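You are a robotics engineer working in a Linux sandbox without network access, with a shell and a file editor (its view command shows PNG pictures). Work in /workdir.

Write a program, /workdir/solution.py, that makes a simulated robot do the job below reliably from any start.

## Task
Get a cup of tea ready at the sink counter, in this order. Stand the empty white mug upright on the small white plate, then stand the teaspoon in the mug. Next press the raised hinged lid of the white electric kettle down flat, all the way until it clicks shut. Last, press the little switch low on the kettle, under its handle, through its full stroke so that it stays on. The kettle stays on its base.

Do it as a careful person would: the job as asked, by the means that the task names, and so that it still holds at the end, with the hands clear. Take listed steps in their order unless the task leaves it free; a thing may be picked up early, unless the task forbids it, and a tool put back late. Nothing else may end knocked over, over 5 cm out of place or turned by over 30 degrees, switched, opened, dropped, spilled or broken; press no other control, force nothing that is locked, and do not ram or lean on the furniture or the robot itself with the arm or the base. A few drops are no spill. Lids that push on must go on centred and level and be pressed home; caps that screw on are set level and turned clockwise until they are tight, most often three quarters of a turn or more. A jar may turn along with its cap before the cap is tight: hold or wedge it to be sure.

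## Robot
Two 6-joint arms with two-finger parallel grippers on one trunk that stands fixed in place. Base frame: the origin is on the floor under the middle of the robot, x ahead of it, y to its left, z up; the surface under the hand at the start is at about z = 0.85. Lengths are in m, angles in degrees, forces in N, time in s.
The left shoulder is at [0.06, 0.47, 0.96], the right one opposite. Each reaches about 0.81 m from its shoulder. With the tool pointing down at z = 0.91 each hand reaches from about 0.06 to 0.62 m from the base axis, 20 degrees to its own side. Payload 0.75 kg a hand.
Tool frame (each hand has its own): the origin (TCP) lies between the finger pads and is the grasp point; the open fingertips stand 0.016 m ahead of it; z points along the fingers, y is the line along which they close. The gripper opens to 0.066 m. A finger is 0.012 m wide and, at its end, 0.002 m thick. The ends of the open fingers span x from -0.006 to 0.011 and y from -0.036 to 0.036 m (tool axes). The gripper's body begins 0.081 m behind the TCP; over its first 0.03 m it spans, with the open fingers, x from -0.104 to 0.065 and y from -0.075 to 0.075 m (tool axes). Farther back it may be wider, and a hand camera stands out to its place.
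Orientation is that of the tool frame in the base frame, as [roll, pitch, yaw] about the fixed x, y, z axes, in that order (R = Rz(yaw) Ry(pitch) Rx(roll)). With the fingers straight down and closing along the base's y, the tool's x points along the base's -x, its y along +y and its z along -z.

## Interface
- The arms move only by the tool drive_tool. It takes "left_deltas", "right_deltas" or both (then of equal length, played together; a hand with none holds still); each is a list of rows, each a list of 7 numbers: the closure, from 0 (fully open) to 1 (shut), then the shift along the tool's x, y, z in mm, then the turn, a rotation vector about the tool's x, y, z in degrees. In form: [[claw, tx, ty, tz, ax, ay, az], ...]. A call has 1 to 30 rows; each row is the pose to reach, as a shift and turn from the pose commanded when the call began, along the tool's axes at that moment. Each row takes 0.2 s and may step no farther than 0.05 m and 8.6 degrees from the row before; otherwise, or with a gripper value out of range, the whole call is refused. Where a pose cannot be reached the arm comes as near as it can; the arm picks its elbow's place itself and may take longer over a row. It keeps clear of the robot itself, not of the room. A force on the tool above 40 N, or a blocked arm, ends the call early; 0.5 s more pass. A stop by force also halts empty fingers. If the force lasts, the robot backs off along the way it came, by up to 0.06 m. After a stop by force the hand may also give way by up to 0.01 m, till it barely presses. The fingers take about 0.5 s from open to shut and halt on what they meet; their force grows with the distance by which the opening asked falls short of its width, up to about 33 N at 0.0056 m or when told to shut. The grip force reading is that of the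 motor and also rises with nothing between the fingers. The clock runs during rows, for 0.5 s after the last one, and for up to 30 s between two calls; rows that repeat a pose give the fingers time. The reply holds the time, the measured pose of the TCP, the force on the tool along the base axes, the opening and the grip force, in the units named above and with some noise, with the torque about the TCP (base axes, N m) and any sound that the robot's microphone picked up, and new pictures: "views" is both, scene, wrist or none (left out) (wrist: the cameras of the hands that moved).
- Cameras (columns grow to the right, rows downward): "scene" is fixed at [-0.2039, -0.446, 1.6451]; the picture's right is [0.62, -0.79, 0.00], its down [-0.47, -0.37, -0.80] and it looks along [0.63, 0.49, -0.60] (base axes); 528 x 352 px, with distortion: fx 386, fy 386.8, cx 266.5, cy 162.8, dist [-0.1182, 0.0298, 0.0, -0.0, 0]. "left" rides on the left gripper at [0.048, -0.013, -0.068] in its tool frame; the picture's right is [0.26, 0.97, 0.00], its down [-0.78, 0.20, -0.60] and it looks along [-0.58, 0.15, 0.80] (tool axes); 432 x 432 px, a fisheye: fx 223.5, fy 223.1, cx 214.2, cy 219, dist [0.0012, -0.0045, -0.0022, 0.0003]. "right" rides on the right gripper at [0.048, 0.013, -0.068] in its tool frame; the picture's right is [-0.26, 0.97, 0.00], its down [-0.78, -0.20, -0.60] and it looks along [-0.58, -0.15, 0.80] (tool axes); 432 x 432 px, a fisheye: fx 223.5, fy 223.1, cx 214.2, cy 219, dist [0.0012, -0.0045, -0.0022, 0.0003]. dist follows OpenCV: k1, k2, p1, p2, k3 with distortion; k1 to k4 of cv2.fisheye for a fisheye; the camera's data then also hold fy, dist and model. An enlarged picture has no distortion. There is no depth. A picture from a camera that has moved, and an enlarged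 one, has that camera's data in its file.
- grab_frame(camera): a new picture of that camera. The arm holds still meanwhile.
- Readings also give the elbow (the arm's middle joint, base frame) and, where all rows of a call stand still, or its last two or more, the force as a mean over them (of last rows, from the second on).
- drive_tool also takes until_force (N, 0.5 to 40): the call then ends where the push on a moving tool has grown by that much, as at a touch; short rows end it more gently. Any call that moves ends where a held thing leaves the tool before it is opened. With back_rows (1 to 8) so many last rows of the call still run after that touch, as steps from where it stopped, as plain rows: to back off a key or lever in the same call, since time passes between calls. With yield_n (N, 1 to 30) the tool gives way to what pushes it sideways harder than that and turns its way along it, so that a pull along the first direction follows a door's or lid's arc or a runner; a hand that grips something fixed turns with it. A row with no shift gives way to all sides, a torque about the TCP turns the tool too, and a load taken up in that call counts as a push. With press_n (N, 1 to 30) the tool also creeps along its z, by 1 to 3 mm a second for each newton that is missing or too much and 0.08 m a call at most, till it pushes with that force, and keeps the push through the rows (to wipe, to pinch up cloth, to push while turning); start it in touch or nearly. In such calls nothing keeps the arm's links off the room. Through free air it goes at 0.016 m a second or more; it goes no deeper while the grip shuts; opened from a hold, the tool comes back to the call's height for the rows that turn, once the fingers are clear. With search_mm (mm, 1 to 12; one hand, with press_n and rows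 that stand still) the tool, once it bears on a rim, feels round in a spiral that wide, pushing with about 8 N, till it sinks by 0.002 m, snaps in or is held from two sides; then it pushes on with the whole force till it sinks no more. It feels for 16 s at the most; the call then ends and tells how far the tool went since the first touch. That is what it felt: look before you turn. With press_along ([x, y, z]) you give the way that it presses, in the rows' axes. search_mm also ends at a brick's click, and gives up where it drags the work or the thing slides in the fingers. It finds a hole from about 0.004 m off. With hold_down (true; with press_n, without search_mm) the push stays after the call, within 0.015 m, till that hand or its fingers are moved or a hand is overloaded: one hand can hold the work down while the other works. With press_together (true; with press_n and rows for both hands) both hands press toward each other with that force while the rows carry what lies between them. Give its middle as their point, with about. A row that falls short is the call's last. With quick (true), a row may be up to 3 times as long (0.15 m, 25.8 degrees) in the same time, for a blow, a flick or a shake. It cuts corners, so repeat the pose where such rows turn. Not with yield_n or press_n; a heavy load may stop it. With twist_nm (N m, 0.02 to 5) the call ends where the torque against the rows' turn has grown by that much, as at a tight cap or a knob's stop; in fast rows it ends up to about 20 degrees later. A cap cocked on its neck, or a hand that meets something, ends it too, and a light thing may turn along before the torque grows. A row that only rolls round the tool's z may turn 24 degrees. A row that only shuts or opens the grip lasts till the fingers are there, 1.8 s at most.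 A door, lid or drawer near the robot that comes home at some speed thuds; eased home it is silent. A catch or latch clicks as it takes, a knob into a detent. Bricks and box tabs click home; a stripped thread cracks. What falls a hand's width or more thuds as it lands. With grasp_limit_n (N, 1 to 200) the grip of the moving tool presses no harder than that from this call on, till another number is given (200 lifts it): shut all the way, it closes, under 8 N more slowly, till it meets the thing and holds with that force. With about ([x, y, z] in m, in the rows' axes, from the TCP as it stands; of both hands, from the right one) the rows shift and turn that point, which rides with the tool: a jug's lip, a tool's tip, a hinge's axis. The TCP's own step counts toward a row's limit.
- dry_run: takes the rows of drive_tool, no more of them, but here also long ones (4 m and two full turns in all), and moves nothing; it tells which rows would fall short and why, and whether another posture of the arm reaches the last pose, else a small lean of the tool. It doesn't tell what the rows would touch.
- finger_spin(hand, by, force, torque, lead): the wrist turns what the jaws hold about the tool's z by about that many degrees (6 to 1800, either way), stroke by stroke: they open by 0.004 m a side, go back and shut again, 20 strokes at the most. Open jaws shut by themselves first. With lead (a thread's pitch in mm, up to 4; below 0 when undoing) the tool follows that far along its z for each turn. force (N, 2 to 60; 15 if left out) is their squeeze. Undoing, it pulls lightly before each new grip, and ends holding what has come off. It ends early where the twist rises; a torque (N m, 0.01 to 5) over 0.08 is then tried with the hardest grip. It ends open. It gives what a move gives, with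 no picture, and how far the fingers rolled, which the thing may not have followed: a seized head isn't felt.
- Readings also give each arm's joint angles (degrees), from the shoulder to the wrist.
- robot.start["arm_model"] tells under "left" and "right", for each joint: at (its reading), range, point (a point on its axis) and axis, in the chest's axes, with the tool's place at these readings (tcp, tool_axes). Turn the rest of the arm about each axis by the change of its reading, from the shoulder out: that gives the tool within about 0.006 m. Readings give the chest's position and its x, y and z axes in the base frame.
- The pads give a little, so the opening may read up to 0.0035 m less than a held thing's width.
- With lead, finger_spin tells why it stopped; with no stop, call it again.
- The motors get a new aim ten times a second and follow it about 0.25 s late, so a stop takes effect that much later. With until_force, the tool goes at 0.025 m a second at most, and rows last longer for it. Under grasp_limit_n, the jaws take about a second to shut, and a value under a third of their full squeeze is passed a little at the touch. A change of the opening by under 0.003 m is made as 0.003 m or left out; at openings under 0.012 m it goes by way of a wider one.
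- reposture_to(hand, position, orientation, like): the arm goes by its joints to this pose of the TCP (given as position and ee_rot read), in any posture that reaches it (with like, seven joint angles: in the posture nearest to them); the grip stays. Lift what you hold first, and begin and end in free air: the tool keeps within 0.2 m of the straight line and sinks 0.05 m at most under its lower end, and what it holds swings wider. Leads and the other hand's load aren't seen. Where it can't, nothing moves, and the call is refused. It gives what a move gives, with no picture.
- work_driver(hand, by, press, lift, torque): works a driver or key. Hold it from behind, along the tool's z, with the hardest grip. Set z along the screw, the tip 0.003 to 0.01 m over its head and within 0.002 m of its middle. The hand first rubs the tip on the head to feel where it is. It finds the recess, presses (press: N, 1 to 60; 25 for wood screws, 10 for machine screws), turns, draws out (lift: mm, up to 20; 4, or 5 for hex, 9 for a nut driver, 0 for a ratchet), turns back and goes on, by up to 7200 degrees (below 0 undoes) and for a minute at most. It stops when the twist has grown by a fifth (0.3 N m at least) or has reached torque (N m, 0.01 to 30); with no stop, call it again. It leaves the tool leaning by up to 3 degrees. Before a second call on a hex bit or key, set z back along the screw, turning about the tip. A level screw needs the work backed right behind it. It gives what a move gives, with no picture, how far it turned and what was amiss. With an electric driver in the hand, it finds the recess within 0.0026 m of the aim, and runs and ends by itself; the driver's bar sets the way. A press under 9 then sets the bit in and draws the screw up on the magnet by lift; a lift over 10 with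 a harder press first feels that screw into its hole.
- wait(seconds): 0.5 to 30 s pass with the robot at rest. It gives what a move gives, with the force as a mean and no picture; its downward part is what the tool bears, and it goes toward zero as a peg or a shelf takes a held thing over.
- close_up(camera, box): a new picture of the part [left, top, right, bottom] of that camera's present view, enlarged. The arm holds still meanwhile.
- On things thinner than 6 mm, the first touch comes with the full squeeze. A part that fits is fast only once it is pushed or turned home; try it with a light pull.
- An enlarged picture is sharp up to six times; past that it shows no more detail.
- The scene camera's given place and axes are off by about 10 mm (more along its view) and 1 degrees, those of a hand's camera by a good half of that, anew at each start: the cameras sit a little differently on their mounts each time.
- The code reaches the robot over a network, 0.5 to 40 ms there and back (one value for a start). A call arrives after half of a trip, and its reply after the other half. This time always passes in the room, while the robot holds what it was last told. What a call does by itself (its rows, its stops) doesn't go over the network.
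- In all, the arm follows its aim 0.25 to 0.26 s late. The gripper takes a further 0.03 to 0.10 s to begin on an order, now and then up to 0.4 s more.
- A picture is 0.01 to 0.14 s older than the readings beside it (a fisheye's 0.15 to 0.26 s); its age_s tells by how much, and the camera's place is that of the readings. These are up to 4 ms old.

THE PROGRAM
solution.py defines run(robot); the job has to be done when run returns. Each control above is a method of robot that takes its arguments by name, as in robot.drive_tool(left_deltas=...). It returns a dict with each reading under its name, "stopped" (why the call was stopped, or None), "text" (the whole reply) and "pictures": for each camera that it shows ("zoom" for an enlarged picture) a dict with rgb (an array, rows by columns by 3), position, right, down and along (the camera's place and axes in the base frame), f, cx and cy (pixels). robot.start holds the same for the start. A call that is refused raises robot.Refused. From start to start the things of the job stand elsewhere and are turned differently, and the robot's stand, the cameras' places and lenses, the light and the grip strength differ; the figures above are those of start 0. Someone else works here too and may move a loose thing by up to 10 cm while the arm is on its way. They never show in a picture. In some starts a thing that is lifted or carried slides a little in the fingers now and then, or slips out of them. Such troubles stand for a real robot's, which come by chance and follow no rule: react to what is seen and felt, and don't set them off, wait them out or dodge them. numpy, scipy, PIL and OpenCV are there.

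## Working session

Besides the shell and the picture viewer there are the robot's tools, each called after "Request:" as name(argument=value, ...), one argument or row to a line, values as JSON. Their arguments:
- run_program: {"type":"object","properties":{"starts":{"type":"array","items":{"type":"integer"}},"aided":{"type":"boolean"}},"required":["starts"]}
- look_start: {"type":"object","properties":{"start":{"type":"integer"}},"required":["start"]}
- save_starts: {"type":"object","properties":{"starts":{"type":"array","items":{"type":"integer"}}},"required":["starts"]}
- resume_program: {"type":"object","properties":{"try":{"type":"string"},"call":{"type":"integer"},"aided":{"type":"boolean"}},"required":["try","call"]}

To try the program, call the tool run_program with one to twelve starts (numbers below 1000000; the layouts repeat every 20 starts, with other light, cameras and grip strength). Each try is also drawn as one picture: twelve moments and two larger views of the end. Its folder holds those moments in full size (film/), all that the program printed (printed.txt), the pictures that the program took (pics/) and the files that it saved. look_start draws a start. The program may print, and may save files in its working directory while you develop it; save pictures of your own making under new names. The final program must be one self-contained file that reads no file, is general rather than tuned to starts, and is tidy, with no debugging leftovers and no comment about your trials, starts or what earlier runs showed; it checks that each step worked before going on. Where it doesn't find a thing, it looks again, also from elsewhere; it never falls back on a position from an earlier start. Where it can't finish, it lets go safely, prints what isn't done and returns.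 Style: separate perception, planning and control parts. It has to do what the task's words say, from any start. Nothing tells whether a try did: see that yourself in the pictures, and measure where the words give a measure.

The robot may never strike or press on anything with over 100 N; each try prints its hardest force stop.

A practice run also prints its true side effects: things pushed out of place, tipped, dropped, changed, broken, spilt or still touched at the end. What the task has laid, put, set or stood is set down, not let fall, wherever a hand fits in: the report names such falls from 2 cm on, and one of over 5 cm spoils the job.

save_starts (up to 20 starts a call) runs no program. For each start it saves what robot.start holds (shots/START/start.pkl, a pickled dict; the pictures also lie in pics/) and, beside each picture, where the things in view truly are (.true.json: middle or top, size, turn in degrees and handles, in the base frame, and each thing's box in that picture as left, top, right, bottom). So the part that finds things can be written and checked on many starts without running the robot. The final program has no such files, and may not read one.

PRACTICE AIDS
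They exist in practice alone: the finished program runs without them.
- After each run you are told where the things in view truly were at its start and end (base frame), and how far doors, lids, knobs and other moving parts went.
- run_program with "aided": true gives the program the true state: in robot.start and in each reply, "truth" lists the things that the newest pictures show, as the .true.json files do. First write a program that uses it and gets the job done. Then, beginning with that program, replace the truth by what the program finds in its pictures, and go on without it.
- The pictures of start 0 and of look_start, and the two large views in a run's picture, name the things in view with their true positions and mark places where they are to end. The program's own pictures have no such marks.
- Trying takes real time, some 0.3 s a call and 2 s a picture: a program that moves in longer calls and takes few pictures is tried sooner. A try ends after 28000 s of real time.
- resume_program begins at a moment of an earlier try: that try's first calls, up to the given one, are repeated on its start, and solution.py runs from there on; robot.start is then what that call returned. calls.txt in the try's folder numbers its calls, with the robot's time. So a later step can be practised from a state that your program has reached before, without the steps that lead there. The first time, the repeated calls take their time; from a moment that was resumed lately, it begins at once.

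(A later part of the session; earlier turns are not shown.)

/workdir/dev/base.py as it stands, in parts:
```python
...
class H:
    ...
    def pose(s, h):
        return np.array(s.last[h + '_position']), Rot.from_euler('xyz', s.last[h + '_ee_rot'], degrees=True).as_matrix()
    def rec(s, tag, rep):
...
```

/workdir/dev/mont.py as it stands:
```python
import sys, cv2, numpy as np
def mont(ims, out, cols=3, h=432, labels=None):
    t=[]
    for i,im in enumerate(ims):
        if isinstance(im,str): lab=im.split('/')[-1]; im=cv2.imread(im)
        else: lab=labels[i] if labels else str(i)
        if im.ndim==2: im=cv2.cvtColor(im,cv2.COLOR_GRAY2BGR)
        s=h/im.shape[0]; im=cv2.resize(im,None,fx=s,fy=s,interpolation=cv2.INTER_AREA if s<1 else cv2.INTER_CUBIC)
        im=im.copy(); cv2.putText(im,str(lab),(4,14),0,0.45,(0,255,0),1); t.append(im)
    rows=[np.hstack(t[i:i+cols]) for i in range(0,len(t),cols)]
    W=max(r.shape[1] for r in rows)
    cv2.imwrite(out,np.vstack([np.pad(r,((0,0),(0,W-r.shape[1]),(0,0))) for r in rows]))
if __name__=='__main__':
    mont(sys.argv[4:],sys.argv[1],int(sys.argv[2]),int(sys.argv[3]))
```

Request:
run_program(
  starts=[0,6,11,13],
  aided=true,
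)

```text
start 0: the program ran to its end; ended at 33 s after 46 calls; force stops 0; side effects: none; picture: runs/003_start0/film.png
truly, at the start (base frame, m): white mug middle [0.47, 0.12, 0.889], turned -60.0 degrees; small enamel plate middle [0.354, -0.099, 0.86], turned -104.0 degrees; teaspoon middle [0.464, -0.325, 0.853], turned 132.0 degrees; grounds mug top [0.461, 0.136, 0.856], turned -60.0 degrees; kettle lid middle [0.593, -0.125, 1.119], turned to 82.0 degrees (shut 0.0, open 82.0); kettle switch middle [0.602, -0.177, 0.889], turned to 0.0 degrees (shut 0.0, open 14.0); water jug middle [0.416, -0.6, 0.925], turned 0.0 degrees; sponge middle [0.281, -0.379, 0.87]; sink tap middle [0.603, 0.46, 1.053], turned to 0.0 degrees (shut 0.0, open 120.0); immersion heater middle [0.448, -0.48, 0.867], turned 180.0 degrees; coffee bean jar lid middle [0.26, -0.76, 0.964], turned -90.0 degrees; coffee bean jar middle [0.26, -0.76, 0.909], turned -90.0 degrees; sink blind winder middle [0.652, -0.426, 1.344], turned to 0.0 degrees (shut 0.0, open 1440.0); immersion heater plug middle [0.688, -0.55, 1.0], turned -90.0 degrees; kettle base plug middle [0.688, -0.36, 1.0], turned -90.0 degrees; immersion heater switch middle [0.67, -0.66, 0.993], turned to -0.0 degrees (shut 0.0, open 55.0)
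truly, at the end (base frame, m): white mug middle [0.47, 0.12, 0.889], turned -60.0 degrees; small enamel plate middle [0.354, -0.099, 0.86], turned -104.0 degrees; teaspoon middle [0.464, -0.325, 0.853], turned 132.0 degrees; grounds mug top [0.461, 0.136, 0.856], turned -60.0 degrees; kettle lid middle [0.593, -0.125, 1.119], turned to 82.0 degrees (shut 0.0, open 82.0); kettle switch middle [0.602, -0.177, 0.889], turned to 0.0 degrees (shut 0.0, open 14.0); electric kettle middle [0.589, -0.105, 0.966], turned -80.0 degrees; water jug middle [0.416, -0.6, 0.925], turned 0.0 degrees; kettle base middle [0.582, -0.074, 0.862], turned -80.0 degrees; blue cloth middle [0.58, -0.075, 0.851], its own corners [[0.477, -0.175, 0.851], [0.674, -0.18, 0.851], [0.68, 0.018, 0.853], [0.483, 0.024, 0.851]], 100% lying open; sponge middle [0.281, -0.379, 0.87]; coffee bean jar lid middle [0.26, -0.76, 0.964], turned -90.0 degrees; immersion heater middle [0.448, -0.48, 0.867], turned 180.0 degrees; coffee bean jar middle [0.26, -0.76, 0.909], turned -90.0 degrees; sink blind winder middle [0.652, -0.426, 1.344], turned to 0.0 degrees (shut 0.0, open 1440.0); immersion heater plug middle [0.688, -0.55, 1.0], turned -90.0 degrees
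truly, parts that move: kettle lid turns from 0 (shut) to 82 (open) degrees: 82 at the start, 82 to 82 on the way, 82 at the end; kettle switch turns from 0 (shut) to 14 (open) degrees: 0 at the start, 0 to 0 on the way, 0 at the end; sink tap turns from 0 (shut) to 120 (open) degrees: 0 at the start, 0 to 0 on the way, 0 at the end; sink blind winder turns from 0 (shut) to 1440 (open) degrees: 0 at the start, 0 to 0 on the way, 0 at the end; immersion heater switch turns from 0 (shut) to 55 (open) degrees: -0 at the start, -0 to -0 on the way, -0 at the end
move right t 1.8 err [-2.   4.3 -1.7] [0.6 0.1 0.6] F [-5.7, 7.4, -7.6] w 0.066 None
move right t 3.7 err [ 3.   1.7 -1.6] [ 0.2 -0.7 -0. ] F [0.7, 8.7, -8.5] w 0.066 None
move right t 5.8 err [-5.9 -3.2  0.1] [ 0.   0.4 -1.2] F [-7.2, 5.8, -7.7] w 0.066 None
move right t 8.0 err [-1.7 -4.6 -2.2] [-0.9  0.6 -0.2] F [-10.5, -2.3, -6.5] w 0.066 None
move right t 9.5 err [-0.2  0.1 -0.5] [-0.7 -0.1  0.7] F [-11.4, -6.3, -2.7] w 0.066 None
move right t 11.4 err [ 0.7  2.9 -1. ] [ 0.2 -0.   0.5] F [-5.4, -1.9, -0.5] w 0.0439 None
move right t 13.8 err [ 2.   0.8 -1.2] [ 0.3 -0.1  0. ] F [0.4, 0.4, 2.5] w 0.0221 None
move right t 16.2 err [ 1.7  0.2 -7.9] [-0.7  1.3 -0.4] F [13.4, 6.5, -0.4] w 0.066 None
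move right t 17.4 err [-3.6 -0.8 11.4] [ 0.5 -0.7  0.4] F [-12.3, -4.9, -0.8] w 0.066 None
move right t 18.8 err [ 4.   0.6 -9.9] [-0.4  0.6 -0.3] F [11.7, 4.5, 3.6] w 0.066 None
move right t 20.3 err [-9.2 -2.1  9. ] [ 0.7 -1.5 -0.3] F [-11.9, -3.9, -10.8] w 0.066 None
move right t 22.6 err [ 8.6 -2.3  0. ] [0.8 0.5 0.4] F [11.1, -0.1, 6.8] w 0.066 None
move left t 25.2 err [-1.3  5.9 -3.9] [0.8 0.1 0.5] F [-12.3, 15.3, -9.0] w 0.066 None
move left t 27.5 err [ 1.2 -2.9  0.8] [-0.1 -0.2 -0.2] F [-11.3, 13.4, -8.5] w 0.0439 None
move left t 29.4 err [ 0.8 -2.6  0.3] [-0.  -0.1 -0.2] F [-3.0, 3.8, -2.6] w 0.0221 None
move left t 31.8 err [ -0.7  -0.2 -10. ] [ 1.1  1.2 -0. ] F [11.6, -12.8, 2.6] w 0.066 None
move left t 33.4 err [-1.3  6.1 11.3] [-0.4 -0.6  0.2] F [-7.6, 14.3, -3.1] w 0.066 None

start 6: the program ran to its end; ended at 34 s after 46 calls; force stops 0; side effects: none; picture: runs/003_start6/film.png
truly, at the start (base frame, m): white mug middle [0.458, 0.108, 0.889], turned -139.0 degrees; small enamel plate middle [0.354, -0.073, 0.86], turned 14.0 degrees; teaspoon middle [0.382, -0.262, 0.853], turned 5.0 degrees; grounds mug top [0.472, 0.12, 0.856], turned -139.0 degrees; kettle lid middle [0.593, -0.125, 1.119], turned to 82.0 degrees (shut 0.0, open 82.0); kettle switch middle [0.602, -0.177, 0.889], turned to 0.0 degrees (shut 0.0, open 14.0); water jug middle [0.416, -0.6, 0.925], turned 0.0 degrees; sponge middle [0.281, -0.379, 0.87]; sink tap middle [0.603, 0.46, 1.053], turned to 0.0 degrees (shut 0.0, open 120.0); immersion heater middle [0.448, -0.48, 0.867], turned 180.0 degrees; coffee bean jar lid middle [0.26, -0.76, 0.964], turned -90.0 degrees; coffee bean jar middle [0.26, -0.76, 0.909], turned -90.0 degrees; sink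 blind winder middle [0.652, -0.426, 1.344], turned to 0.0 degrees (shut 0.0, open 1440.0); immersion heater plug middle [0.688, -0.55, 1.0], turned -90.0 degrees; kettle base plug middle [0.688, -0.36, 1.0], turned -90.0 degrees; immersion heater switch middle [0.67, -0.66, 0.993], turned to -0.0 degrees (shut 0.0, open 55.0)
truly, at the end (base frame, m): white mug middle [0.458, 0.108, 0.889], turned -139.0 degrees; small enamel plate middle [0.354, -0.073, 0.86], turned 14.0 degrees; teaspoon middle [0.382, -0.262, 0.853], turned 5.0 degrees; grounds mug top [0.472, 0.12, 0.856], turned -139.0 degrees; kettle lid middle [0.593, -0.125, 1.119], turned to 82.0 degrees (shut 0.0, open 82.0); kettle switch middle [0.602, -0.177, 0.889], turned to 0.0 degrees (shut 0.0, open 14.0); electric kettle middle [0.589, -0.105, 0.966], turned -80.0 degrees; water jug middle [0.416, -0.6, 0.925], turned 0.0 degrees; kettle base middle [0.582, -0.074, 0.862], turned -80.0 degrees; blue cloth middle [0.58, -0.075, 0.851], its own corners [[0.477, -0.175, 0.851], [0.674, -0.18, 0.851], [0.68, 0.018, 0.853], [0.483, 0.024, 0.851]], 100% lying open; sponge middle [0.281, -0.379, 0.87]; coffee bean jar lid middle [0.26, -0.76, 0.964], turned -90.0 degrees; immersion heater middle [0.448, -0.48, 0.867], turned 180.0 degrees; coffee bean jar middle [0.26, -0.76, 0.909], turned -90.0 degrees; sink blind winder middle [0.652, -0.426, 1.344], turned to 0.0 degrees (shut 0.0, open 1440.0); immersion heater plug middle [0.688, -0.55, 1.0], turned -90.0 degrees
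truly, parts that move: kettle lid turns from 0 (shut) to 82 (open) degrees: 82 at the start, 82 to 82 on the way, 82 at the end; kettle switch turns from 0 (shut) to 14 (open) degrees: 0 at the start, 0 to 0 on the way, 0 at the end; sink tap turns from 0 (shut) to 120 (open) degrees: 0 at the start, 0 to 0 on the way, 0 at the end; sink blind winder turns from 0 (shut) to 1440 (open) degrees: 0 at the start, 0 to 0 on the way, 0 at the end; immersion heater switch turns from 0 (shut) to 55 (open) degrees: -0 at the start, -0 to -0 on the way, -0 at the end; coffee mill crank turns from 0 (shut) to 360 (open) degrees: 0 at the start, 0 to 0 on the way, 0 at the end
move right t 1.8 err [-1.   4.7  0.4] [ 0.4 -0.1  0.5] F [-7.4, 6.7, -8.9] w 0.066 None
move right t 3.7 err [ 2.3 -0.1 -2.7] [ 0.3 -0.5  0.2] F [-0.5, 10.2, -8.3] w 0.066 None
move right t 5.6 err [-4.3 -3.4 -0.1] [-0.1  0.6 -1.3] F [-7.3, 6.7, -9.4] w 0.066 None
move right t 7.8 err [-2.8 -4.8 -0.6] [-0.9  0.5  0. ] F [-10.8, -2.5, -6.3] w 0.066 None
move right t 9.4 err [-1.3  1.3 -1.6] [-0.4 -0.3  0.4] F [-12.8, -5.7, -2.3] w 0.066 None
move right t 11.8 err [ 1.6  3.2 -0.4] [ 0.2 -0.3  0.5] F [-14.1, -5.4, -6.2] w 0.0439 None
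move right t 14.1 err [ 2.4  0.5 -0.1] [0.3 0.  0. ] F [-6.5, -2.0, -2.2] w 0.0221 None
move right t 16.6 err [  0.2   0.4 -10. ] [-1.1  2.1 -0.4] F [14.2, 7.0, 0.8] w 0.066 None
move right t 17.7 err [-5.1 -1.1 11.8] [ 0.6 -1.2  0. ] F [-12.6, -5.0, -0.8] w 0.066 None
move right t 19.1 err [ 7.9  0.4 -7.3] [-0.   0.5 -0.1] F [12.1, 4.2, 3.4] w 0.066 None
move right t 20.8 err [-6.8 -0.7  9.1] [ 0.3 -1.3  0. ] F [-14.4, -5.2, -13.7] w 0.066 None
move right t 23.0 err [ 6.7  2.3 -2.9] [0.6 0.3 0.3] F [11.4, -1.5, 7.7] w 0.066 None
move left t 25.5 err [-1.   1.7 -2.4] [0.5 0.1 0.5] F [-12.0, 14.5, -8.1] w 0.066 None
move left t 27.4 err [ 0.  -1.6 -0.1] [ 0.2 -0.1 -0.2] F [-13.9, 15.9, -9.2] w 0.0439 None
move left t 29.7 err [ 0.7 -1.3  0. ] [ 0.1  0.1 -0.2] F [-1.9, 2.0, 0.6] w 0.0221 None
move left t 32.2 err [ -0.2  -0.3 -10.2] [ 1.2  1.2 -0. ] F [12.4, -12.3, 2.8] w 0.066 None
move left t 33.5 err [-2.9  8.9 11.3] [-0.4 -1.  -0.1] F [-8.8, 14.9, -2.7] w 0.066 None

start 11: the program ran to its end; ended at 33 s after 46 calls; force stops 0; side effects: none; picture: runs/003_start11/film.png
truly, at the start (base frame, m): white mug middle [0.538, 0.177, 0.889], turned -44.0 degrees; small enamel plate middle [0.364, -0.107, 0.859], turned 137.0 degrees; teaspoon middle [0.444, -0.351, 0.853], turned 104.0 degrees; kettle lid middle [0.593, -0.125, 1.119], turned to 82.0 degrees (shut 0.0, open 82.0); kettle switch middle [0.602, -0.177, 0.889], turned to 0.0 degrees (shut 0.0, open 14.0); water jug middle [0.416, -0.6, 0.925], turned 0.0 degrees; sponge middle [0.281, -0.379, 0.87]; sink tap middle [0.603, 0.46, 1.053], turned to 0.0 degrees (shut 0.0, open 120.0); immersion heater middle [0.448, -0.48, 0.867], turned 180.0 degrees; coffee bean jar lid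 middle [0.26, -0.76, 0.964], turned -90.0 degrees; coffee bean jar middle [0.26, -0.76, 0.909], turned -90.0 degrees; sink blind winder middle [0.652, -0.426, 1.344], turned to 0.0 degrees (shut 0.0, open 1440.0); immersion heater plug middle [0.688, -0.55, 1.0], turned -90.0 degrees; kettle base plug middle [0.688, -0.36, 1.0], turned -90.0 degrees; immersion heater switch middle [0.67, -0.66, 0.993], turned to -0.0 degrees (shut 0.0, open 55.0)
truly, at the end (base frame, m): white mug middle [0.475, 0.118, 0.889], turned -46.0 degrees; small enamel plate middle [0.364, -0.107, 0.859], turned 137.0 degrees; teaspoon middle [0.444, -0.351, 0.853], turned 104.0 degrees; grounds mug top [0.462, 0.131, 0.856], turned -46.0 degrees; kettle lid middle [0.593, -0.125, 1.119], turned to 82.0 degrees (shut 0.0, open 82.0); kettle switch middle [0.602, -0.177, 0.889], turned to 0.0 degrees (shut 0.0, open 14.0); electric kettle middle [0.589, -0.105, 0.966], turned -80.0 degrees; water jug middle [0.416, -0.6, 0.925], turned 0.0 degrees; kettle base middle [0.582, -0.074, 0.862], turned -80.0 degrees; blue cloth middle [0.58, -0.075, 0.851], its own corners [[0.477, -0.175, 0.851], [0.674, -0.18, 0.851], [0.68, 0.018, 0.853], [0.483, 0.024, 0.851]], 100% lying open; sponge middle [0.281, -0.379, 0.87]; coffee bean jar lid middle [0.26, -0.76, 0.964], turned -90.0 degrees; immersion heater middle [0.448, -0.48, 0.867], turned 180.0 degrees; coffee bean jar middle [0.26, -0.76, 0.909], turned -90.0 degrees; sink blind winder middle [0.652, -0.426, 1.344], turned to 0.0 degrees (shut 0.0, open 1440.0); immersion heater plug middle [0.688, -0.55, 1.0], turned -90.0 degrees
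truly, parts that move: kettle lid turns from 0 (shut) to 82 (open) degrees: 82 at the start, 82 to 82 on the way, 82 at the end; kettle switch turns from 0 (shut) to 14 (open) degrees: 0 at the start, 0 to 0 on the way, 0 at the end; sink tap turns from 0 (shut) to 120 (open) degrees: 0 at the start, 0 to 0 on the way, 0 at the end; sink blind winder turns from 0 (shut) to 1440 (open) degrees: 0 at the start, 0 to 0 on the way, 0 at the end; immersion heater switch turns from 0 (shut) to 55 (open) degrees: -0 at the start, -0 to -0 on the way, -0 at the end; coffee mill crank turns from 0 (shut) to 360 (open) degrees: 0 at the start, 0 to 0 on the way, 0 at the end
move right t 1.7 err [-0.1  2.5 -1.5] [0.6 0.  0.6] F [-7.6, 7.8, -8.4] w 0.0659 None
move right t 3.8 err [-1.8 -0.5 -0.1] [ 0.1 -0.7 -0.4] F [1.0, 9.4, -8.9] w 0.0659 None
move right t 5.8 err [-1.2 -1.  -2. ] [ 0.1  0.6 -0.7] F [-7.1, 6.6, -6.9] w 0.0659 None
move right t 7.9 err [-2.2 -2.3 -3.5] [-0.9  0.5 -0.1] F [-11.8, -3.4, -6.7] w 0.0659 None
move right t 9.4 err [ 0.  -0.4  2.9] [-0.4  0.1  0.4] F [-13.1, -5.8, -2.3] w 0.0659 None
move right t 11.7 err [3.5 3.4 0.5] [ 0.3 -0.8  0.2] F [-1.8, -1.6, 2.7] w 0.044 None
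move right t 13.9 err [ 0.1  1.6 -2.8] [-0.1  0.2  0.2] F [-0.4, -0.4, 1.0] w 0.022 None
move right t 16.3 err [-0.9 -1.  -9.7] [-0.9  2.  -0. ] F [14.6, 7.6, 0.3] w 0.0659 None
move right t 17.4 err [-5.7 -2.2 13. ] [ 0.5 -1.1 -0.2] F [-13.3, -4.6, -1.2] w 0.0659 None
move right t 18.7 err [  7.8   1.7 -10.2] [-0.3  0.5 -0.3] F [12.8, 5.5, 2.9] w 0.0659 None
move right t 20.4 err [-9.1 -3.2  9.6] [ 0.5 -1.5  0.3] F [-14.3, -5.2, -13.2] w 0.0659 None
move right t 22.7 err [ 6.7  1.  -5.2] [0.6 0.4 0.1] F [12.6, -0.7, 7.0] w 0.0659 None
move left t 25.2 err [-1.   2.2 -1.1] [ 0.3 -0.1  0.7] F [-12.0, 13.5, -6.5] w 0.0659 None
move left t 27.4 err [ 0.5 -1.3 -0.7] [ 0.3 -0.  -0.5] F [-8.2, 9.3, -4.3] w 0.044 None
move left t 29.2 err [ 0.3 -1.7 -0.6] [ 0.2  0.1 -0.5] F [-4.6, 3.1, -0.1] w 0.022 None
move left t 31.5 err [ -0.1  -1.5 -13.2] [0.7 1.8 0.2] F [16.2, -9.9, 2.6] w 0.0659 None
move left t 33.4 err [ 0.1  6.7 11.6] [-0.6 -1.6  0.1] F [-7.9, 13.8, -2.8] w 0.0659 None

start 13: the program ran to its end; ended at 35 s after 46 calls; force stops 0; side effects: none; picture: runs/003_start13/film.png
truly, at the start (base frame, m): white mug middle [0.342, 0.23, 0.889], turned -79.0 degrees; small enamel plate middle [0.354, -0.002, 0.859], turned 62.0 degrees; teaspoon middle [0.414, -0.3, 0.853], turned 40.0 degrees; grounds mug top [0.338, 0.248, 0.856], turned -79.0 degrees; kettle lid middle [0.593, -0.075, 1.119], turned to 82.0 degrees (shut 0.0, open 82.0); kettle switch middle [0.602, -0.127, 0.889], turned to 0.0 degrees (shut 0.0, open 14.0); water jug middle [0.416, -0.55, 0.925], turned 0.0 degrees; coffee bean jar lid middle [0.26, -0.71, 0.964], turned -90.0 degrees; sink tap middle [0.603, 0.51, 1.053], turned to 0.0 degrees (shut 0.0, open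 120.0); sponge middle [0.281, -0.329, 0.87]; immersion heater middle [0.448, -0.43, 0.867], turned 180.0 degrees; coffee bean jar middle [0.26, -0.71, 0.909], turned -90.0 degrees; sink blind winder middle [0.652, -0.376, 1.344], turned to 0.0 degrees (shut 0.0, open 1440.0); immersion heater plug middle [0.688, -0.5, 1.0], turned -90.0 degrees; ground coffee jar lid middle [0.25, -0.82, 0.934], turned -90.0 degrees; immersion heater switch middle [0.67, -0.61, 0.993], turned to -0.0 degrees (shut 0.0, open 55.0)
truly, at the end (base frame, m): white mug middle [0.342, 0.23, 0.889], turned -79.0 degrees; small enamel plate middle [0.354, -0.002, 0.859], turned 62.0 degrees; teaspoon middle [0.414, -0.3, 0.853], turned 40.0 degrees; grounds mug top [0.338, 0.248, 0.856], turned -79.0 degrees; kettle lid middle [0.593, -0.075, 1.119], turned to 82.0 degrees (shut 0.0, open 82.0); kettle switch middle [0.602, -0.127, 0.889], turned to 0.0 degrees (shut 0.0, open 14.0); electric kettle middle [0.589, -0.055, 0.966], turned -80.0 degrees; water jug middle [0.416, -0.55, 0.925], turned 0.0 degrees; kettle base middle [0.582, -0.024, 0.862], turned -80.0 degrees; blue cloth middle [0.58, -0.025, 0.851], its own corners [[0.477, -0.125, 0.851], [0.674, -0.13, 0.851], [0.68, 0.068, 0.853], [0.483, 0.074, 0.851]], 100% lying open; coffee bean jar lid middle [0.26, -0.71, 0.964], turned -90.0 degrees; immersion heater middle [0.448, -0.43, 0.867], turned 180.0 degrees; coffee bean jar middle [0.26, -0.71, 0.909], turned -90.0 degrees; sponge middle [0.281, -0.329, 0.87]; ground coffee jar lid middle [0.25, -0.82, 0.934], turned -90.0 degrees; immersion heater plug middle [0.688, -0.5, 1.0], turned -90.0 degrees
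truly, parts that move: kettle lid turns from 0 (shut) to 82 (open) degrees: 82 at the start, 82 to 82 on the way, 82 at the end; kettle switch turns from 0 (shut) to 14 (open) degrees: 0 at the start, 0 to 0 on the way, 0 at the end; sink tap turns from 0 (shut) to 120 (open) degrees: 0 at the start, 0 to 0 on the way, 0 at the end; sink blind winder turns from 0 (shut) to 1440 (open) degrees: 0 at the start, 0 to 0 on the way, 0 at the end; immersion heater switch turns from 0 (shut) to 55 (open) degrees: -0 at the start, -0 to -0 on the way, -0 at the end; coffee mill crank turns from 0 (shut) to 360 (open) degrees: 0 at the start, 0 to 0 on the way, 0 at the end
move right t 1.9 err [-1.4  2.1 -0.6] [0.6 0.  0.5] F [-7.1, 8.0, -10.0] w 0.066 None
move right t 3.9 err [ 1.6  2.8 -2.2] [ 0.3 -0.6 -0.1] F [1.0, 10.2, -9.3] w 0.066 None
move right t 6.1 err [-3.9 -2.8  0.1] [-0.1  0.6 -1. ] F [-7.6, 6.5, -10.2] w 0.066 None
move right t 8.2 err [-3.3 -5.1 -3.8] [-1.   0.4  0. ] F [-10.9, -2.8, -7.4] w 0.066 None
move right t 9.8 err [0.1 2.2 1.3] [-0.3 -0.2  0.4] F [-12.1, -6.9, -3.9] w 0.066 None
move right t 12.1 err [1.7 3.2 0.6] [ 0.1 -0.3  0.5] F [-5.4, -1.2, 2.3] w 0.0441 None
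move right t 14.0 err [ 3.5  1.2 -0.2] [ 0.3 -0.3  0. ] F [3.6, 3.0, 3.3] w 0.0219 None
move right t 16.5 err [ -0.7  -1.1 -11.1] [-1.   2.2 -0.2] F [14.2, 8.0, -0.3] w 0.066 None
move right t 17.8 err [-4.3 -1.7 11.6] [ 0.7 -1.1  0.1] F [-13.2, -5.8, -1.7] w 0.066 None
move right t 19.1 err [ 7.5  3.1 -7.7] [-0.3  0.3 -0.2] F [13.1, 5.7, 1.7] w 0.066 None
move right t 20.7 err [-9.3 -3.6  8.3] [ 0.5 -1.1 -0.2] F [-13.3, -4.8, -12.4] w 0.066 None
move right t 22.9 err [ 9.5 -0.1 -3.9] [0.5 0.1 0.4] F [11.9, 0.2, 8.2] w 0.066 None
move left t 25.5 err [-0.5  2.8 -1.6] [0.8 0.1 0.3] F [-13.1, 15.7, -9.5] w 0.066 None
move left t 27.9 err [ 0.7 -1.  -0.2] [ 0.4 -0.1 -0.1] F [-12.6, 16.3, -7.6] w 0.0441 None
move left t 30.2 err [ 0.8 -3.6 -1.6] [-0.3 -0.1 -0.1] F [7.8, -9.2, 7.9] w 0.0219 None
move left t 32.9 err [ 0.3 -1.  -0.7] [-0.   0.6 -0.1] F [7.1, -7.3, 5.2] w 0.066 None
move left t 35.1 err [-3.   7.7  1.4] [ 0.2 -0.4  0.2] F [-9.7, 15.5, -7.1] w 0.066 None
```

```bash
cd /workdir; cat > dev/logs.py <<'EOF'
import pickle, glob, numpy as np
def load(run):
    return pickle.load(open(f'/workdir/runs/{run}/log.pkl','rb'))
def pics(log, tag):
    return [(r, list(r['pictures'].values())[0]) for t, r in log if t == tag]
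EOF
python3 -c "
import sys; sys.path.insert(0,'dev')
from logs import *; from mont import mont
s,log=load('003_start0')
ims=[p['rgb'][...,::-1] for r,p in pics(log,'fingzoom')]
mont(ims,'view/a.png',3,432)
ims=[p['rgb'][...,::-1] for r,p in pics(log,'kv')+pics(log,'mv')]
mont(ims,'view/b.png',3,432)
"
```

```text
(no output)
```

View /workdir/view/a.png

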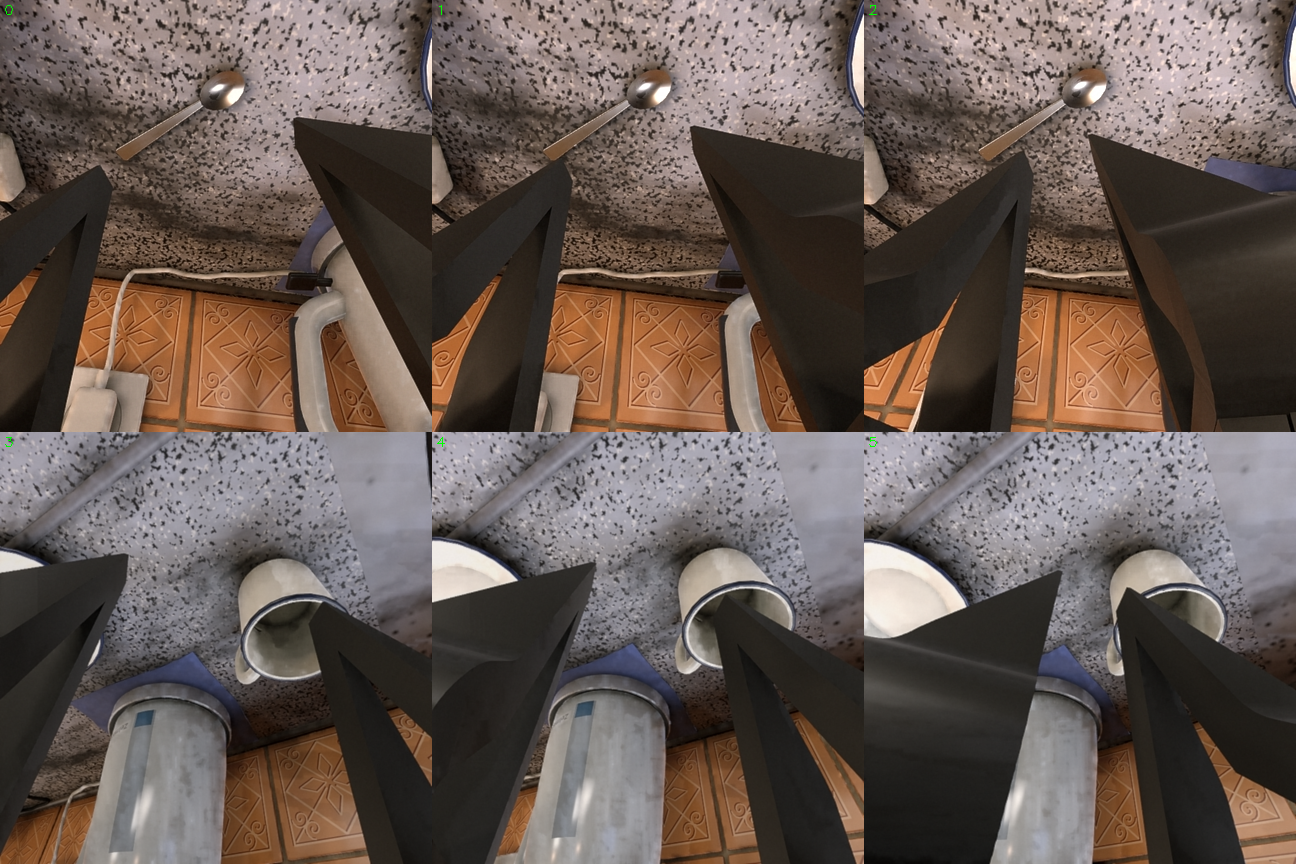

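View /workdir/view/b.png

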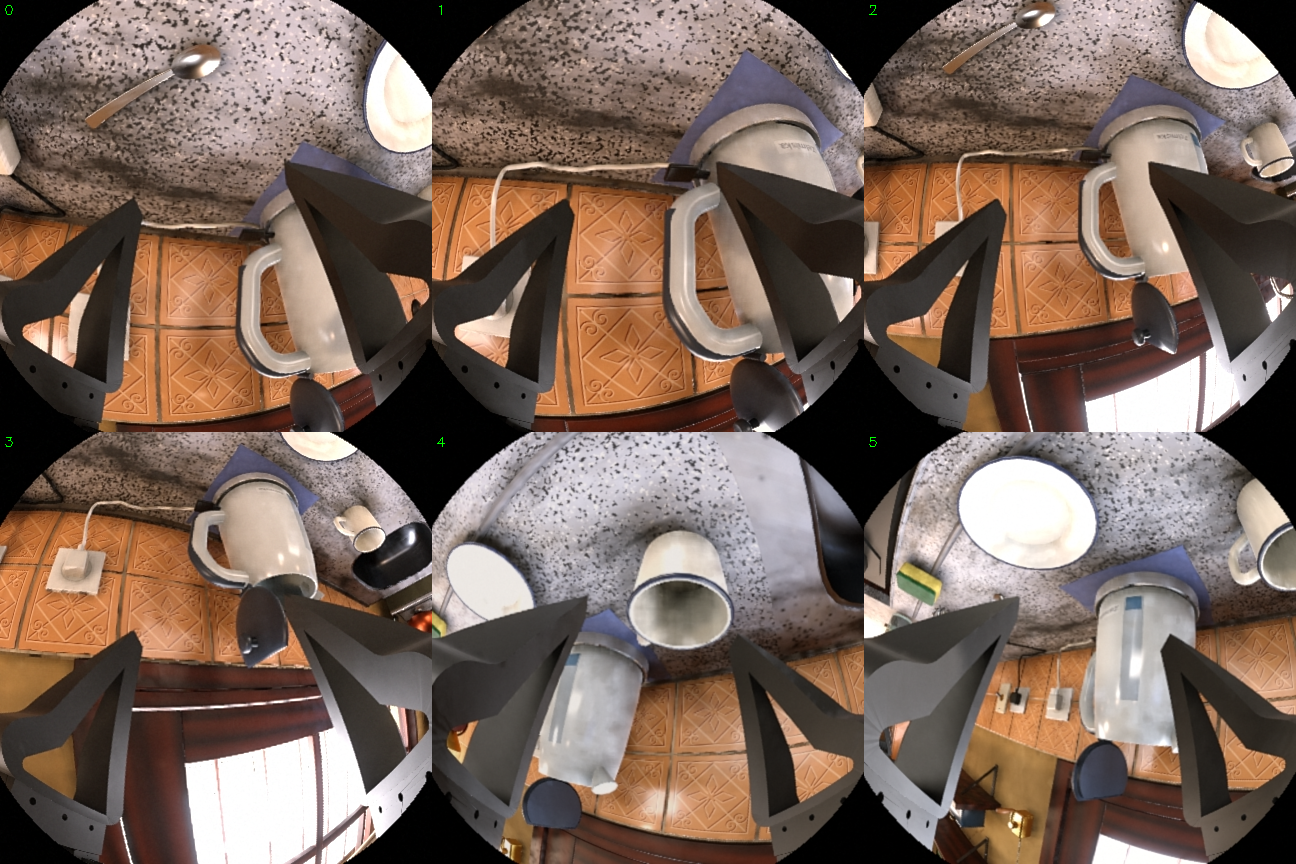

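```bash
cd /workdir; mkdir -p src; cat > src/a_head.py <<'EOF'
"""Tea at the sink counter: mug on plate, teaspoon in mug, kettle lid shut, kettle on.

The fixed camera maps the counter and finds the things on it. The arms read their own pose
only roughly, so each hand is located by matching the speckle in its camera's picture to
that map. Lengths are in m and angles in degrees. The parts are: geometry, perception,
planning, control and the job itself.
"""
from dataclasses import dataclass, replace

import cv2
import numpy as np
from scipy import ndimage
from scipy.optimize import least_squares, minimize
from scipy.spatial.transform import Rotation

# ======================================================================================
# Geometry
# ======================================================================================

UP = np.array([0.0, 0.0, 1.0])
COUNTER_Z = 0.85


def unit(v):
    v = np.asarray(v, float)
    return v / np.linalg.norm(v, axis=-1, keepdims=True)


def turn(rotvec):
    """Rotation matrix of a rotation vector."""
    return Rotation.from_rotvec(np.asarray(rotvec, float), degrees=True).as_matrix()


def turn_of(matrix):
    """Rotation vector of a rotation matrix."""
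    return Rotation.from_matrix(matrix).as_rotvec(degrees=True)


def level(heading):
    """Level unit vector(s) with this heading."""
    a = np.radians(heading)
    return np.stack([np.cos(a), np.sin(a), np.zeros_like(a)], axis=-1)


def heading_of(v):
    return float(np.degrees(np.arctan2(v[1], v[0])))


def angle_between(a, b):
    return float(np.degrees(np.arccos(np.clip(unit(a) @ unit(b), -1, 1))))


def wrap(angle):
    return (angle + 180.0) % 360.0 - 180.0


def level_distance(a, b):
    return np.linalg.norm((np.asarray(a) - b)[..., :2], axis=-1)


@dataclass(frozen=True)
class Pose:
    """A place p and axes R (as columns)."""
    p: np.ndarray
    R: np.ndarray

    def __matmul__(self, other):
        return Pose(self.apply(other.p), self.R @ other.R)

    def apply(self, points):
        return np.asarray(points, float) @ self.R.T + self.p

    def inverse(self):
        return Pose(-self.R.T @ self.p, self.R.T)

    def shifted(self, shift):
        return Pose(self.p + shift, self.R)

    def nudged(self, step):
        """Shifted by step[:3] and turned on the spot by step[3:], in the outer axes."""
        return Pose(self.p + step[:3], turn(step[3:]) @ self.R)

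    def step_to(self, other):
        return np.r_[other.p - self.p, turn_of(other.R @ self.R.T)]

    def towards(self, other, share):
        return self.nudged(share * self.step_to(other))


EOF
cat > src/b_view.py <<'EOF'
# ======================================================================================
# Perception: pictures
# ======================================================================================

FISHEYE_FIELD = 60.0


@dataclass(frozen=True)
class View:
    """A picture, its lens and the camera's pose (x right, y down, z along the view)."""
    rgb: np.ndarray
    pose: Pose
    focal: np.ndarray
    centre: np.ndarray
    model: str
    dist: np.ndarray

    @staticmethod
    def of(picture):
        axes = np.column_stack([picture["right"], picture["down"], picture["along"]])
        pose = Pose(np.array(picture["position"], float), Rotation.from_matrix(axes).as_matrix())
        return View(np.asarray(picture["rgb"], np.float32), pose,
                    np.array([picture["f"], picture.get("fy", picture["f"])]),
                    np.array([picture["cx"], picture["cy"]]), picture.get("model", "plain"),
                    np.asarray(picture.get("dist", np.zeros(4)), float))

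    @property
    def size(self):
        return np.array(self.rgb.shape[1::-1])

    @property
    def grey(self):
        return self.rgb.mean(axis=2)

    def at(self, pose):
        return replace(self, pose=pose)

    def _stretch(self, r):
        k = self.dist
        if self.model == "fisheye":
            return 1 + k[0] * r**2 + k[1] * r**4 + k[2] * r**6 + k[3] * r**8
        r = np.minimum(r, 1.5)
        return 1 + k[0] * r**2 + k[1] * r**4

    def project(self, points):
        """Pixels (column, row) of points."""
        q = (np.asarray(points) - self.pose.p) @ self.pose.R
        off = np.maximum(np.hypot(q[..., 0], q[..., 1]), 1e-9)
        if self.model == "fisheye":
            r = np.minimum(np.arctan2(off, q[..., 2]), 1.6)
        else:
            r = off / np.maximum(q[..., 2], 1e-6)
        return self.centre + self.focal * q[..., :2] * (r * self._stretch(r) / off)[..., None]

    def rays(self, pixels):
        q = (np.asarray(pixels) - self.centre) / self.focal
        seen = np.maximum(np.linalg.norm(q, axis=-1), 1e-9)
        r = seen
        for _ in range(8):
            r = seen / self._stretch(r)
        off = r if self.model == "fisheye" else np.arctan(r)
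        local = np.concatenate([q * (np.sin(off) / seen)[..., None], np.cos(off)[..., None]], -1)
        return local @ self.pose.R.T

    def on_level(self, pixels, z=COUNTER_Z):
        """Where the rays of these pixels meet the level plane at height z."""
        rays = self.rays(pixels)
        return self.pose.p + rays * ((z - self.pose.p[2]) / rays[..., 2])[..., None]

    def shows(self, pixels, margin=1):
        inside = ((pixels >= margin) & (pixels <= self.size - 1 - margin)).all(axis=-1)
        if self.model == "fisheye":
            off = np.linalg.norm((pixels - self.centre) / self.focal, axis=-1)
            inside &= off < np.radians(FISHEYE_FIELD)
        return inside

    def pixel_size(self, point):
        return float(np.linalg.norm(point - self.pose.p) / self.focal[0])


def sample(image, pixels):
    """Interpolated values of an image at an array of (column, row) places."""
    pixels = np.asarray(pixels, np.float32)
    flat = pixels.reshape(-1, 2)
    grid = np.zeros((-(-len(flat) // 1024) * 1024, 2), np.float32)
    grid[:len(flat)] = flat
    values = cv2.remap(image, grid.reshape(-1, 1024, 2), None, cv2.INTER_LINEAR,
                       borderMode=cv2.BORDER_REPLICATE)
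    return values.reshape(len(grid), -1)[:len(flat)].reshape(pixels.shape[:-1] + image.shape[2:])


def blur(image, sigma):
    return cv2.GaussianBlur(np.asarray(image, np.float32), (0, 0), sigma)


def masked_blur(image, mask, sigma):
    return blur(image * mask, sigma) / np.maximum(blur(mask, sigma), 1e-3)


def peak_offset(before, at, after):
    """Offset of the top of the parabola through three neighbouring values."""
    return np.clip(0.5 * (before - after) / np.minimum(before - 2 * at + after, -1e-9), -1, 1)


@dataclass(frozen=True)
class Grid:
    """A level raster; rows run along x and columns along y."""
    low: tuple
    high: tuple
    cell: float

    def points(self, z=COUNTER_Z):
        x, y = (np.arange(a, b, self.cell) for a, b in zip(self.low, self.high))
        return np.stack(np.broadcast_arrays(x[:, None], y[None, :], z), axis=-1)

    def place(self, index, z=COUNTER_Z):
        xy = np.asarray(self.low) + self.cell * np.asarray(index, float)
        return np.concatenate([xy, np.full(xy.shape[:-1] + (1,), z)], axis=-1)


def rectify(views, points, hidden=None):
    """The colours that the views show at these points, and the mask of those shown."""
    total = np.zeros(points.shape, np.float32)
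    weights = np.zeros(points.shape[:-1], np.float32)
    for view in views:
        pixels = view.project(points)
        shown = view.shows(pixels)
        if hidden is not None:
            shown &= sample(hidden, pixels) < 0.5
        inset = np.minimum(pixels, view.size - pixels).min(axis=-1)
        weight = shown * np.clip(inset, 1, 30).astype(np.float32)
        total += weight[..., None] * sample(view.rgb, pixels)
        weights += weight
    return total / np.maximum(weights, 1e-6)[..., None], weights > 0


EOF
cat > src/c_map.py <<'EOF'
# ======================================================================================
# Perception: the counter's map, and a camera's pose on it
# ======================================================================================

MAP_GRID = Grid((0.24, -0.56), (0.72, 0.40), 0.00125)
PATCH = 28


def speckle(colours, shown):
    """The fine pattern of a rectified picture, evened out in contrast."""
    mask = shown.astype(np.float32)
    grey = np.log(colours.mean(axis=2) + 20)
    fine = masked_blur(grey, mask, 0.8) - masked_blur(grey, mask, 3.5)
    return mask * fine / np.sqrt(masked_blur(fine**2, mask, 7.0) + 0.015**2)


@dataclass(frozen=True)
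class Sighting:
    """A hand camera's view, put right, with its pixels that were matched to map points."""
    view: View
    pixels: np.ndarray
    points: np.ndarray


class CounterMap:
    """The counter from above, made of the fixed camera's close-ups."""

    def __init__(self, tiles):
        self.tiles = tiles
        self.points = MAP_GRID.points()
        self.pattern = speckle(*rectify(tiles, self.points))

    def _matches(self, view, hidden, search, stride):
        colours, shown = rectify([view], self.points, hidden)
        away = np.linalg.norm(self.points - view.pose.p, axis=-1)
        shown &= away**2 / max(view.pose.p[2] - COUNTER_Z, 0.01) / view.focal[0] < 0.0035
        pattern = speckle(colours, shown)
        whole = cv2.erode(shown.astype(np.uint8), np.ones((PATCH, PATCH)), anchor=(0, 0),
                          borderValue=0)
        reach = int(search / MAP_GRID.cell)
        found = []
        for i, j in stride * np.argwhere(whole[::stride, ::stride]):
            top, left = max(i - reach, 0), max(j - reach, 0)
            window = self.pattern[top:i + PATCH + reach, left:j + PATCH + reach]
            score = cv2.matchTemplate(window, pattern[i:i + PATCH, j:j + PATCH],
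                                      cv2.TM_CCOEFF_NORMED)
            a, b = np.unravel_index(score.argmax(), score.shape)
            if score[a, b] > 0.35 and 0 < a < score.shape[0] - 1 and 0 < b < score.shape[1] - 1:
                found.append([i, j, top + a + peak_offset(*score[a - 1:a + 2, b]),
                              left + b + peak_offset(*score[a, b - 1:b + 2])])
        found = np.reshape(found, (-1, 4)) + (PATCH - 1) / 2
        return MAP_GRID.place(found[:, :2]), MAP_GRID.place(found[:, 2:])

    def locate(self, view, hidden=None):
        """The Sighting of a view whose pose is roughly known, or None."""
        guess = view.pose
        for search, stride, tolerance in ((0.075, 14, 0.004), (0.012, 14, 0.002),
                                          (0.005, 10, 0.001)):
            seen, mapped = self._matches(view, hidden, search, stride)
            if len(seen) < 10:
                return None
            _, agree = cv2.findHomography(1000 * seen[:, :2], 1000 * mapped[:, :2], cv2.RANSAC,
                                          1000 * tolerance, maxIters=5000)
            if agree is None or agree.sum() < 10:
                return None
            agree = agree.ravel() > 0
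            pixels, points = view.project(seen[agree]), mapped[agree]

            def misfit(step):
                moved = view.at(guess.nudged(step))
                return np.r_[(moved.project(points) - pixels).ravel() / 0.7,
                             step[:3] / 0.03, step[3:] / 6.0]

            step = least_squares(misfit, guess.step_to(view.pose), loss="soft_l1",
                                 x_scale=[0.003] * 3 + [1.0] * 3).x
            view = view.at(guess.nudged(step))
        plausible = np.linalg.norm(step[:3]) < 0.08 and np.linalg.norm(step[3:]) < 15
        return Sighting(view, pixels, points) if plausible and len(points) >= 25 else None


EOF
cat > dev/lib.py <<'EOF'
import glob, sys, json, pickle, time
sys.path.insert(0,'/workdir/dev')
for f in sorted(glob.glob('/workdir/src/*.py')):
    exec(compile(open(f).read(), f, 'exec'))
from logs import *
from mont import mont
np.set_printoptions(precision=3, suppress=True, linewidth=170)
def read_pose(r,h): return Pose(np.array(r[h+'_position']), Rotation.from_euler('xyz', r[h+'_ee_rot'], degrees=True).as_matrix())
def bgr(a): return np.clip(a,0,255).astype(np.uint8)[...,::-1].copy()
def truth(start): return {t['name']:t for t in start['truth']}
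def draw(im, uv, col=(0,255,0), s=1, r=0):
    for u in np.reshape(uv,(-1,2)):
        if np.isfinite(u).all() and np.abs(u).max()<1e4: cv2.circle(im,(int(round((u[0]+.5)*s-.5)),int(round((u[1]+.5)*s-.5))),r,col,-1)
    return im
def big(view, s=2): return cv2.resize(bgr(view.rgb),None,fx=s,fy=s,interpolation=cv2.INTER_CUBIC)
EOF
cat > dev/t2.py <<'EOF'
from lib import *
ims=[]
for run in ('003_start0','003_start6','003_start11','003_start13'):
    s,log=load(run)
    tiles=[View.of(p) for r,p in pics(log,'tile')]
    M=CounterMap(tiles)
    ims.append(bgr(rectify(tiles,M.points)[0]))
    last=s
    for tag,r in log:
        if 'left_position' in r: last=r
        if tag in ('fing','kv','mv'):
            h=list(r['pictures'])[0]; v=View.of(r['pictures'][h]); t=time.time()
            S=M.locate(v)
            if S is None: print(run,tag,h,'none'); continue
            rd=read_pose(last,h); tr=S.view.pose@(v.pose.inverse()@rd); st=rd.step_to(tr)
            print(run,tag,h,len(S.points),'rms %.2f'%np.std(S.view.project(S.points)-S.pixels),'dTCP',np.round(st[:3]*1000,1),'drot',np.round(st[3:],1),'%.1fs'%(time.time()-t))
mont(ims,'/workdir/view/a.png',2,384)
EOF
cd dev; python3 t2.py
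```

```text
003_start0 fing right 468 rms 0.39 dTCP [ 9.   5.1 -3.8] drot [-2.9 -1.1  2.7] 0.7s
003_start0 fing right 449 rms 0.38 dTCP [ 8.7  5.5 -4.3] drot [-3.  -1.1  2.7] 0.7s
003_start0 fing right 408 rms 0.37 dTCP [ 8.5  5.5 -4. ] drot [-3.  -1.1  2.7] 0.7s
003_start0 kv right 448 rms 0.29 dTCP [ 6.3  7.1 -3.7] drot [-3.8 -0.1  2.3] 0.5s
003_start0 kv right 328 rms 0.28 dTCP [-0.3  6.5 -4.7] drot [-3.5 -1.1  2.7] 0.5s
003_start0 kv right 425 rms 0.21 dTCP [ 14.5  11.2 -10.2] drot [-3.5 -1.   2.4] 0.5s
003_start0 kv right 338 rms 0.15 dTCP [  2.    7.9 -15. ] drot [-3.1 -2.   1. ] 0.5s
003_start0 fing left 497 rms 0.53 dTCP [-4.2 -9.4 -8.2] drot [-1.3  1.4 -0.4] 0.7s
003_start0 fing left 457 rms 0.52 dTCP [-4.4 -8.8 -8.1] drot [-1.4  1.3 -0.6] 0.7s
003_start0 fing left 403 rms 0.48 dTCP [-4.5 -8.4 -8.3] drot [-1.4  1.3 -0.7] 0.7s
003_start0 mv left 334 rms 0.51 dTCP [ -5.4 -14.9  -5.3] drot [ 0.2  2.4 -0. ] 0.6s
003_start0 mv left 275 rms 0.40 dTCP [ 5.3  3.  -8.5] drot [-0.   1.3  1. ] 0.5s
003_start6 fing right 591 rms 0.21 dTCP [ 9.9 14.2 -5. ] drot [-0.1 -0.5  7.5] 0.7s
003_start6 fing right 565 rms 0.21 dTCP [ 9.9 14.5 -5.2] drot [-0.1 -0.5  7.5] 0.7s
003_start6 fing right 519 rms 0.21 dTCP [10.  14.3 -5.4] drot [-0.1 -0.5  7.5] 0.8s
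003_start6 kv right 450 rms 0.18 dTCP [10.7 16.7 -2.1] drot [-2.7 -1.1  7.1] 0.5s
003_start6 kv right 296 rms 0.21 dTCP [ 8.  17.2 -1. ] drot [-3.6 -1.8  6.8] 0.4s
003_start6 kv right 409 rms 0.16 dTCP [17.8 19.4 -2.8] drot [-4.3 -2.5  6.2] 0.5s
003_start6 kv right 268 rms 0.13 dTCP [ 6.2 15.4 -1.4] drot [-3.2 -3.9  5.7] 0.5s
003_start6 fing left 492 rms 0.17 dTCP [9.3 7.2 2.3] drot [ 0.3 -0.5 -2. ] 0.8s
003_start6 fing left 474 rms 0.17 dTCP [9.4 7.  2.4] drot [ 0.3 -0.5 -2. ] 0.8s
003_start6 fing left 424 rms 0.16 dTCP [9.6 6.9 2.2] drot [ 0.3 -0.5 -2. ] 0.8s
003_start6 mv left 302 rms 0.14 dTCP [6.9 5.2 6.4] drot [ 2.2  0.2 -1.6] 0.5s
003_start6 mv left 280 rms 0.12 dTCP [ 9.8 16.4  6. ] drot [ 1.2 -0.8 -0.6] 0.5s
003_start11 fing right 569 rms 0.13 dTCP [-11.6  27.5   8.6] drot [-4.8 -0.3  2.8] 0.8s
003_start11 fing right 529 rms 0.16 dTCP [-12.   27.6   8.3] drot [-4.9 -0.3  2.9] 0.7s
003_start11 fing right 431 rms 0.13 dTCP [-11.9  27.3   8.2] drot [-4.9 -0.3  2.9] 0.7s
003_start11 kv right 418 rms 0.14 dTCP [-20.5  28.7   9.4] drot [-6.   2.3  2.3] 0.5s
003_start11 kv right 362 rms 0.19 dTCP [-30.3  30.4   8. ] drot [-5.1  0.6  3.5] 0.5s
003_start11 kv right 442 rms 0.12 dTCP [-7.5 35.5 -2.5] drot [-5.3  0.8  3.3] 0.5s
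003_start11 kv right 382 rms 0.12 dTCP [-20.1  29.1   5.6] drot [-4.4 -0.2  0.8] 0.5s
003_start11 fing left 507 rms 0.15 dTCP [-28.9  31.6   1.6] drot [1.5 1.6 1.3] 0.8s
003_start11 fing left 442 rms 0.14 dTCP [-28.8  31.6   1.7] drot [1.5 1.6 1.3] 0.8s
003_start11 fing left 372 rms 0.15 dTCP [-28.7  31.4   1.7] drot [1.6 1.6 1.3] 0.7s
003_start11 mv left 329 rms 0.13 dTCP [-45.9  18.1  -0.5] drot [3.1 3.8 0.4] 0.5s
003_start11 mv left 209 rms 0.11 dTCP [-17.9  43.4  -4.5] drot [2.  1.9 2.4] 0.5s
003_start13 fing right 637 rms 0.37 dTCP [13.  10.1  8.3] drot [ 0.5 -3.3 -2. ] 0.8s
003_start13 fing right 585 rms 0.36 dTCP [13.   9.8  8.4] drot [ 0.5 -3.3 -2. ] 0.8s
003_start13 fing right 537 rms 0.38 dTCP [13.2  9.8  8.7] drot [ 0.5 -3.3 -2. ] 0.7s
003_start13 kv right 522 rms 0.26 dTCP [11.8  7.8 10.6] drot [ 1.  -1.4 -2.6] 0.5s
003_start13 kv right 341 rms 0.24 dTCP [11.3  8.8  8.9] drot [ 2.1 -2.3 -1.9] 0.5s
003_start13 kv right 491 rms 0.15 dTCP [17.2  8.8  5.7] drot [ 2.4 -1.7 -1.8] 0.5s
003_start13 kv right 302 rms 0.11 dTCP [3.1 5.6 4. ] drot [ 3.  -3.3 -2.3] 0.5s
003_start13 fing left 527 rms 0.51 dTCP [10.9 12.   6.6] drot [ 5.5 -5.6 -1.9] 0.8s
003_start13 fing left 492 rms 0.52 dTCP [10.6 12.2  6.8] drot [ 5.4 -5.6 -1.9] 0.8s
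003_start13 fing left 454 rms 0.51 dTCP [10.3 12.8  6.6] drot [ 5.3 -5.7 -2. ] 0.7s
003_start13 mv left 228 rms 0.43 dTCP [8.5 6.  6.8] drot [ 7.9 -4.2 -3.4] 0.5s
003_start13 mv left 241 rms 0.26 dTCP [ 2.3 17.6  5.2] drot [ 4.9 -6.5 -2.8] 0.5s
```

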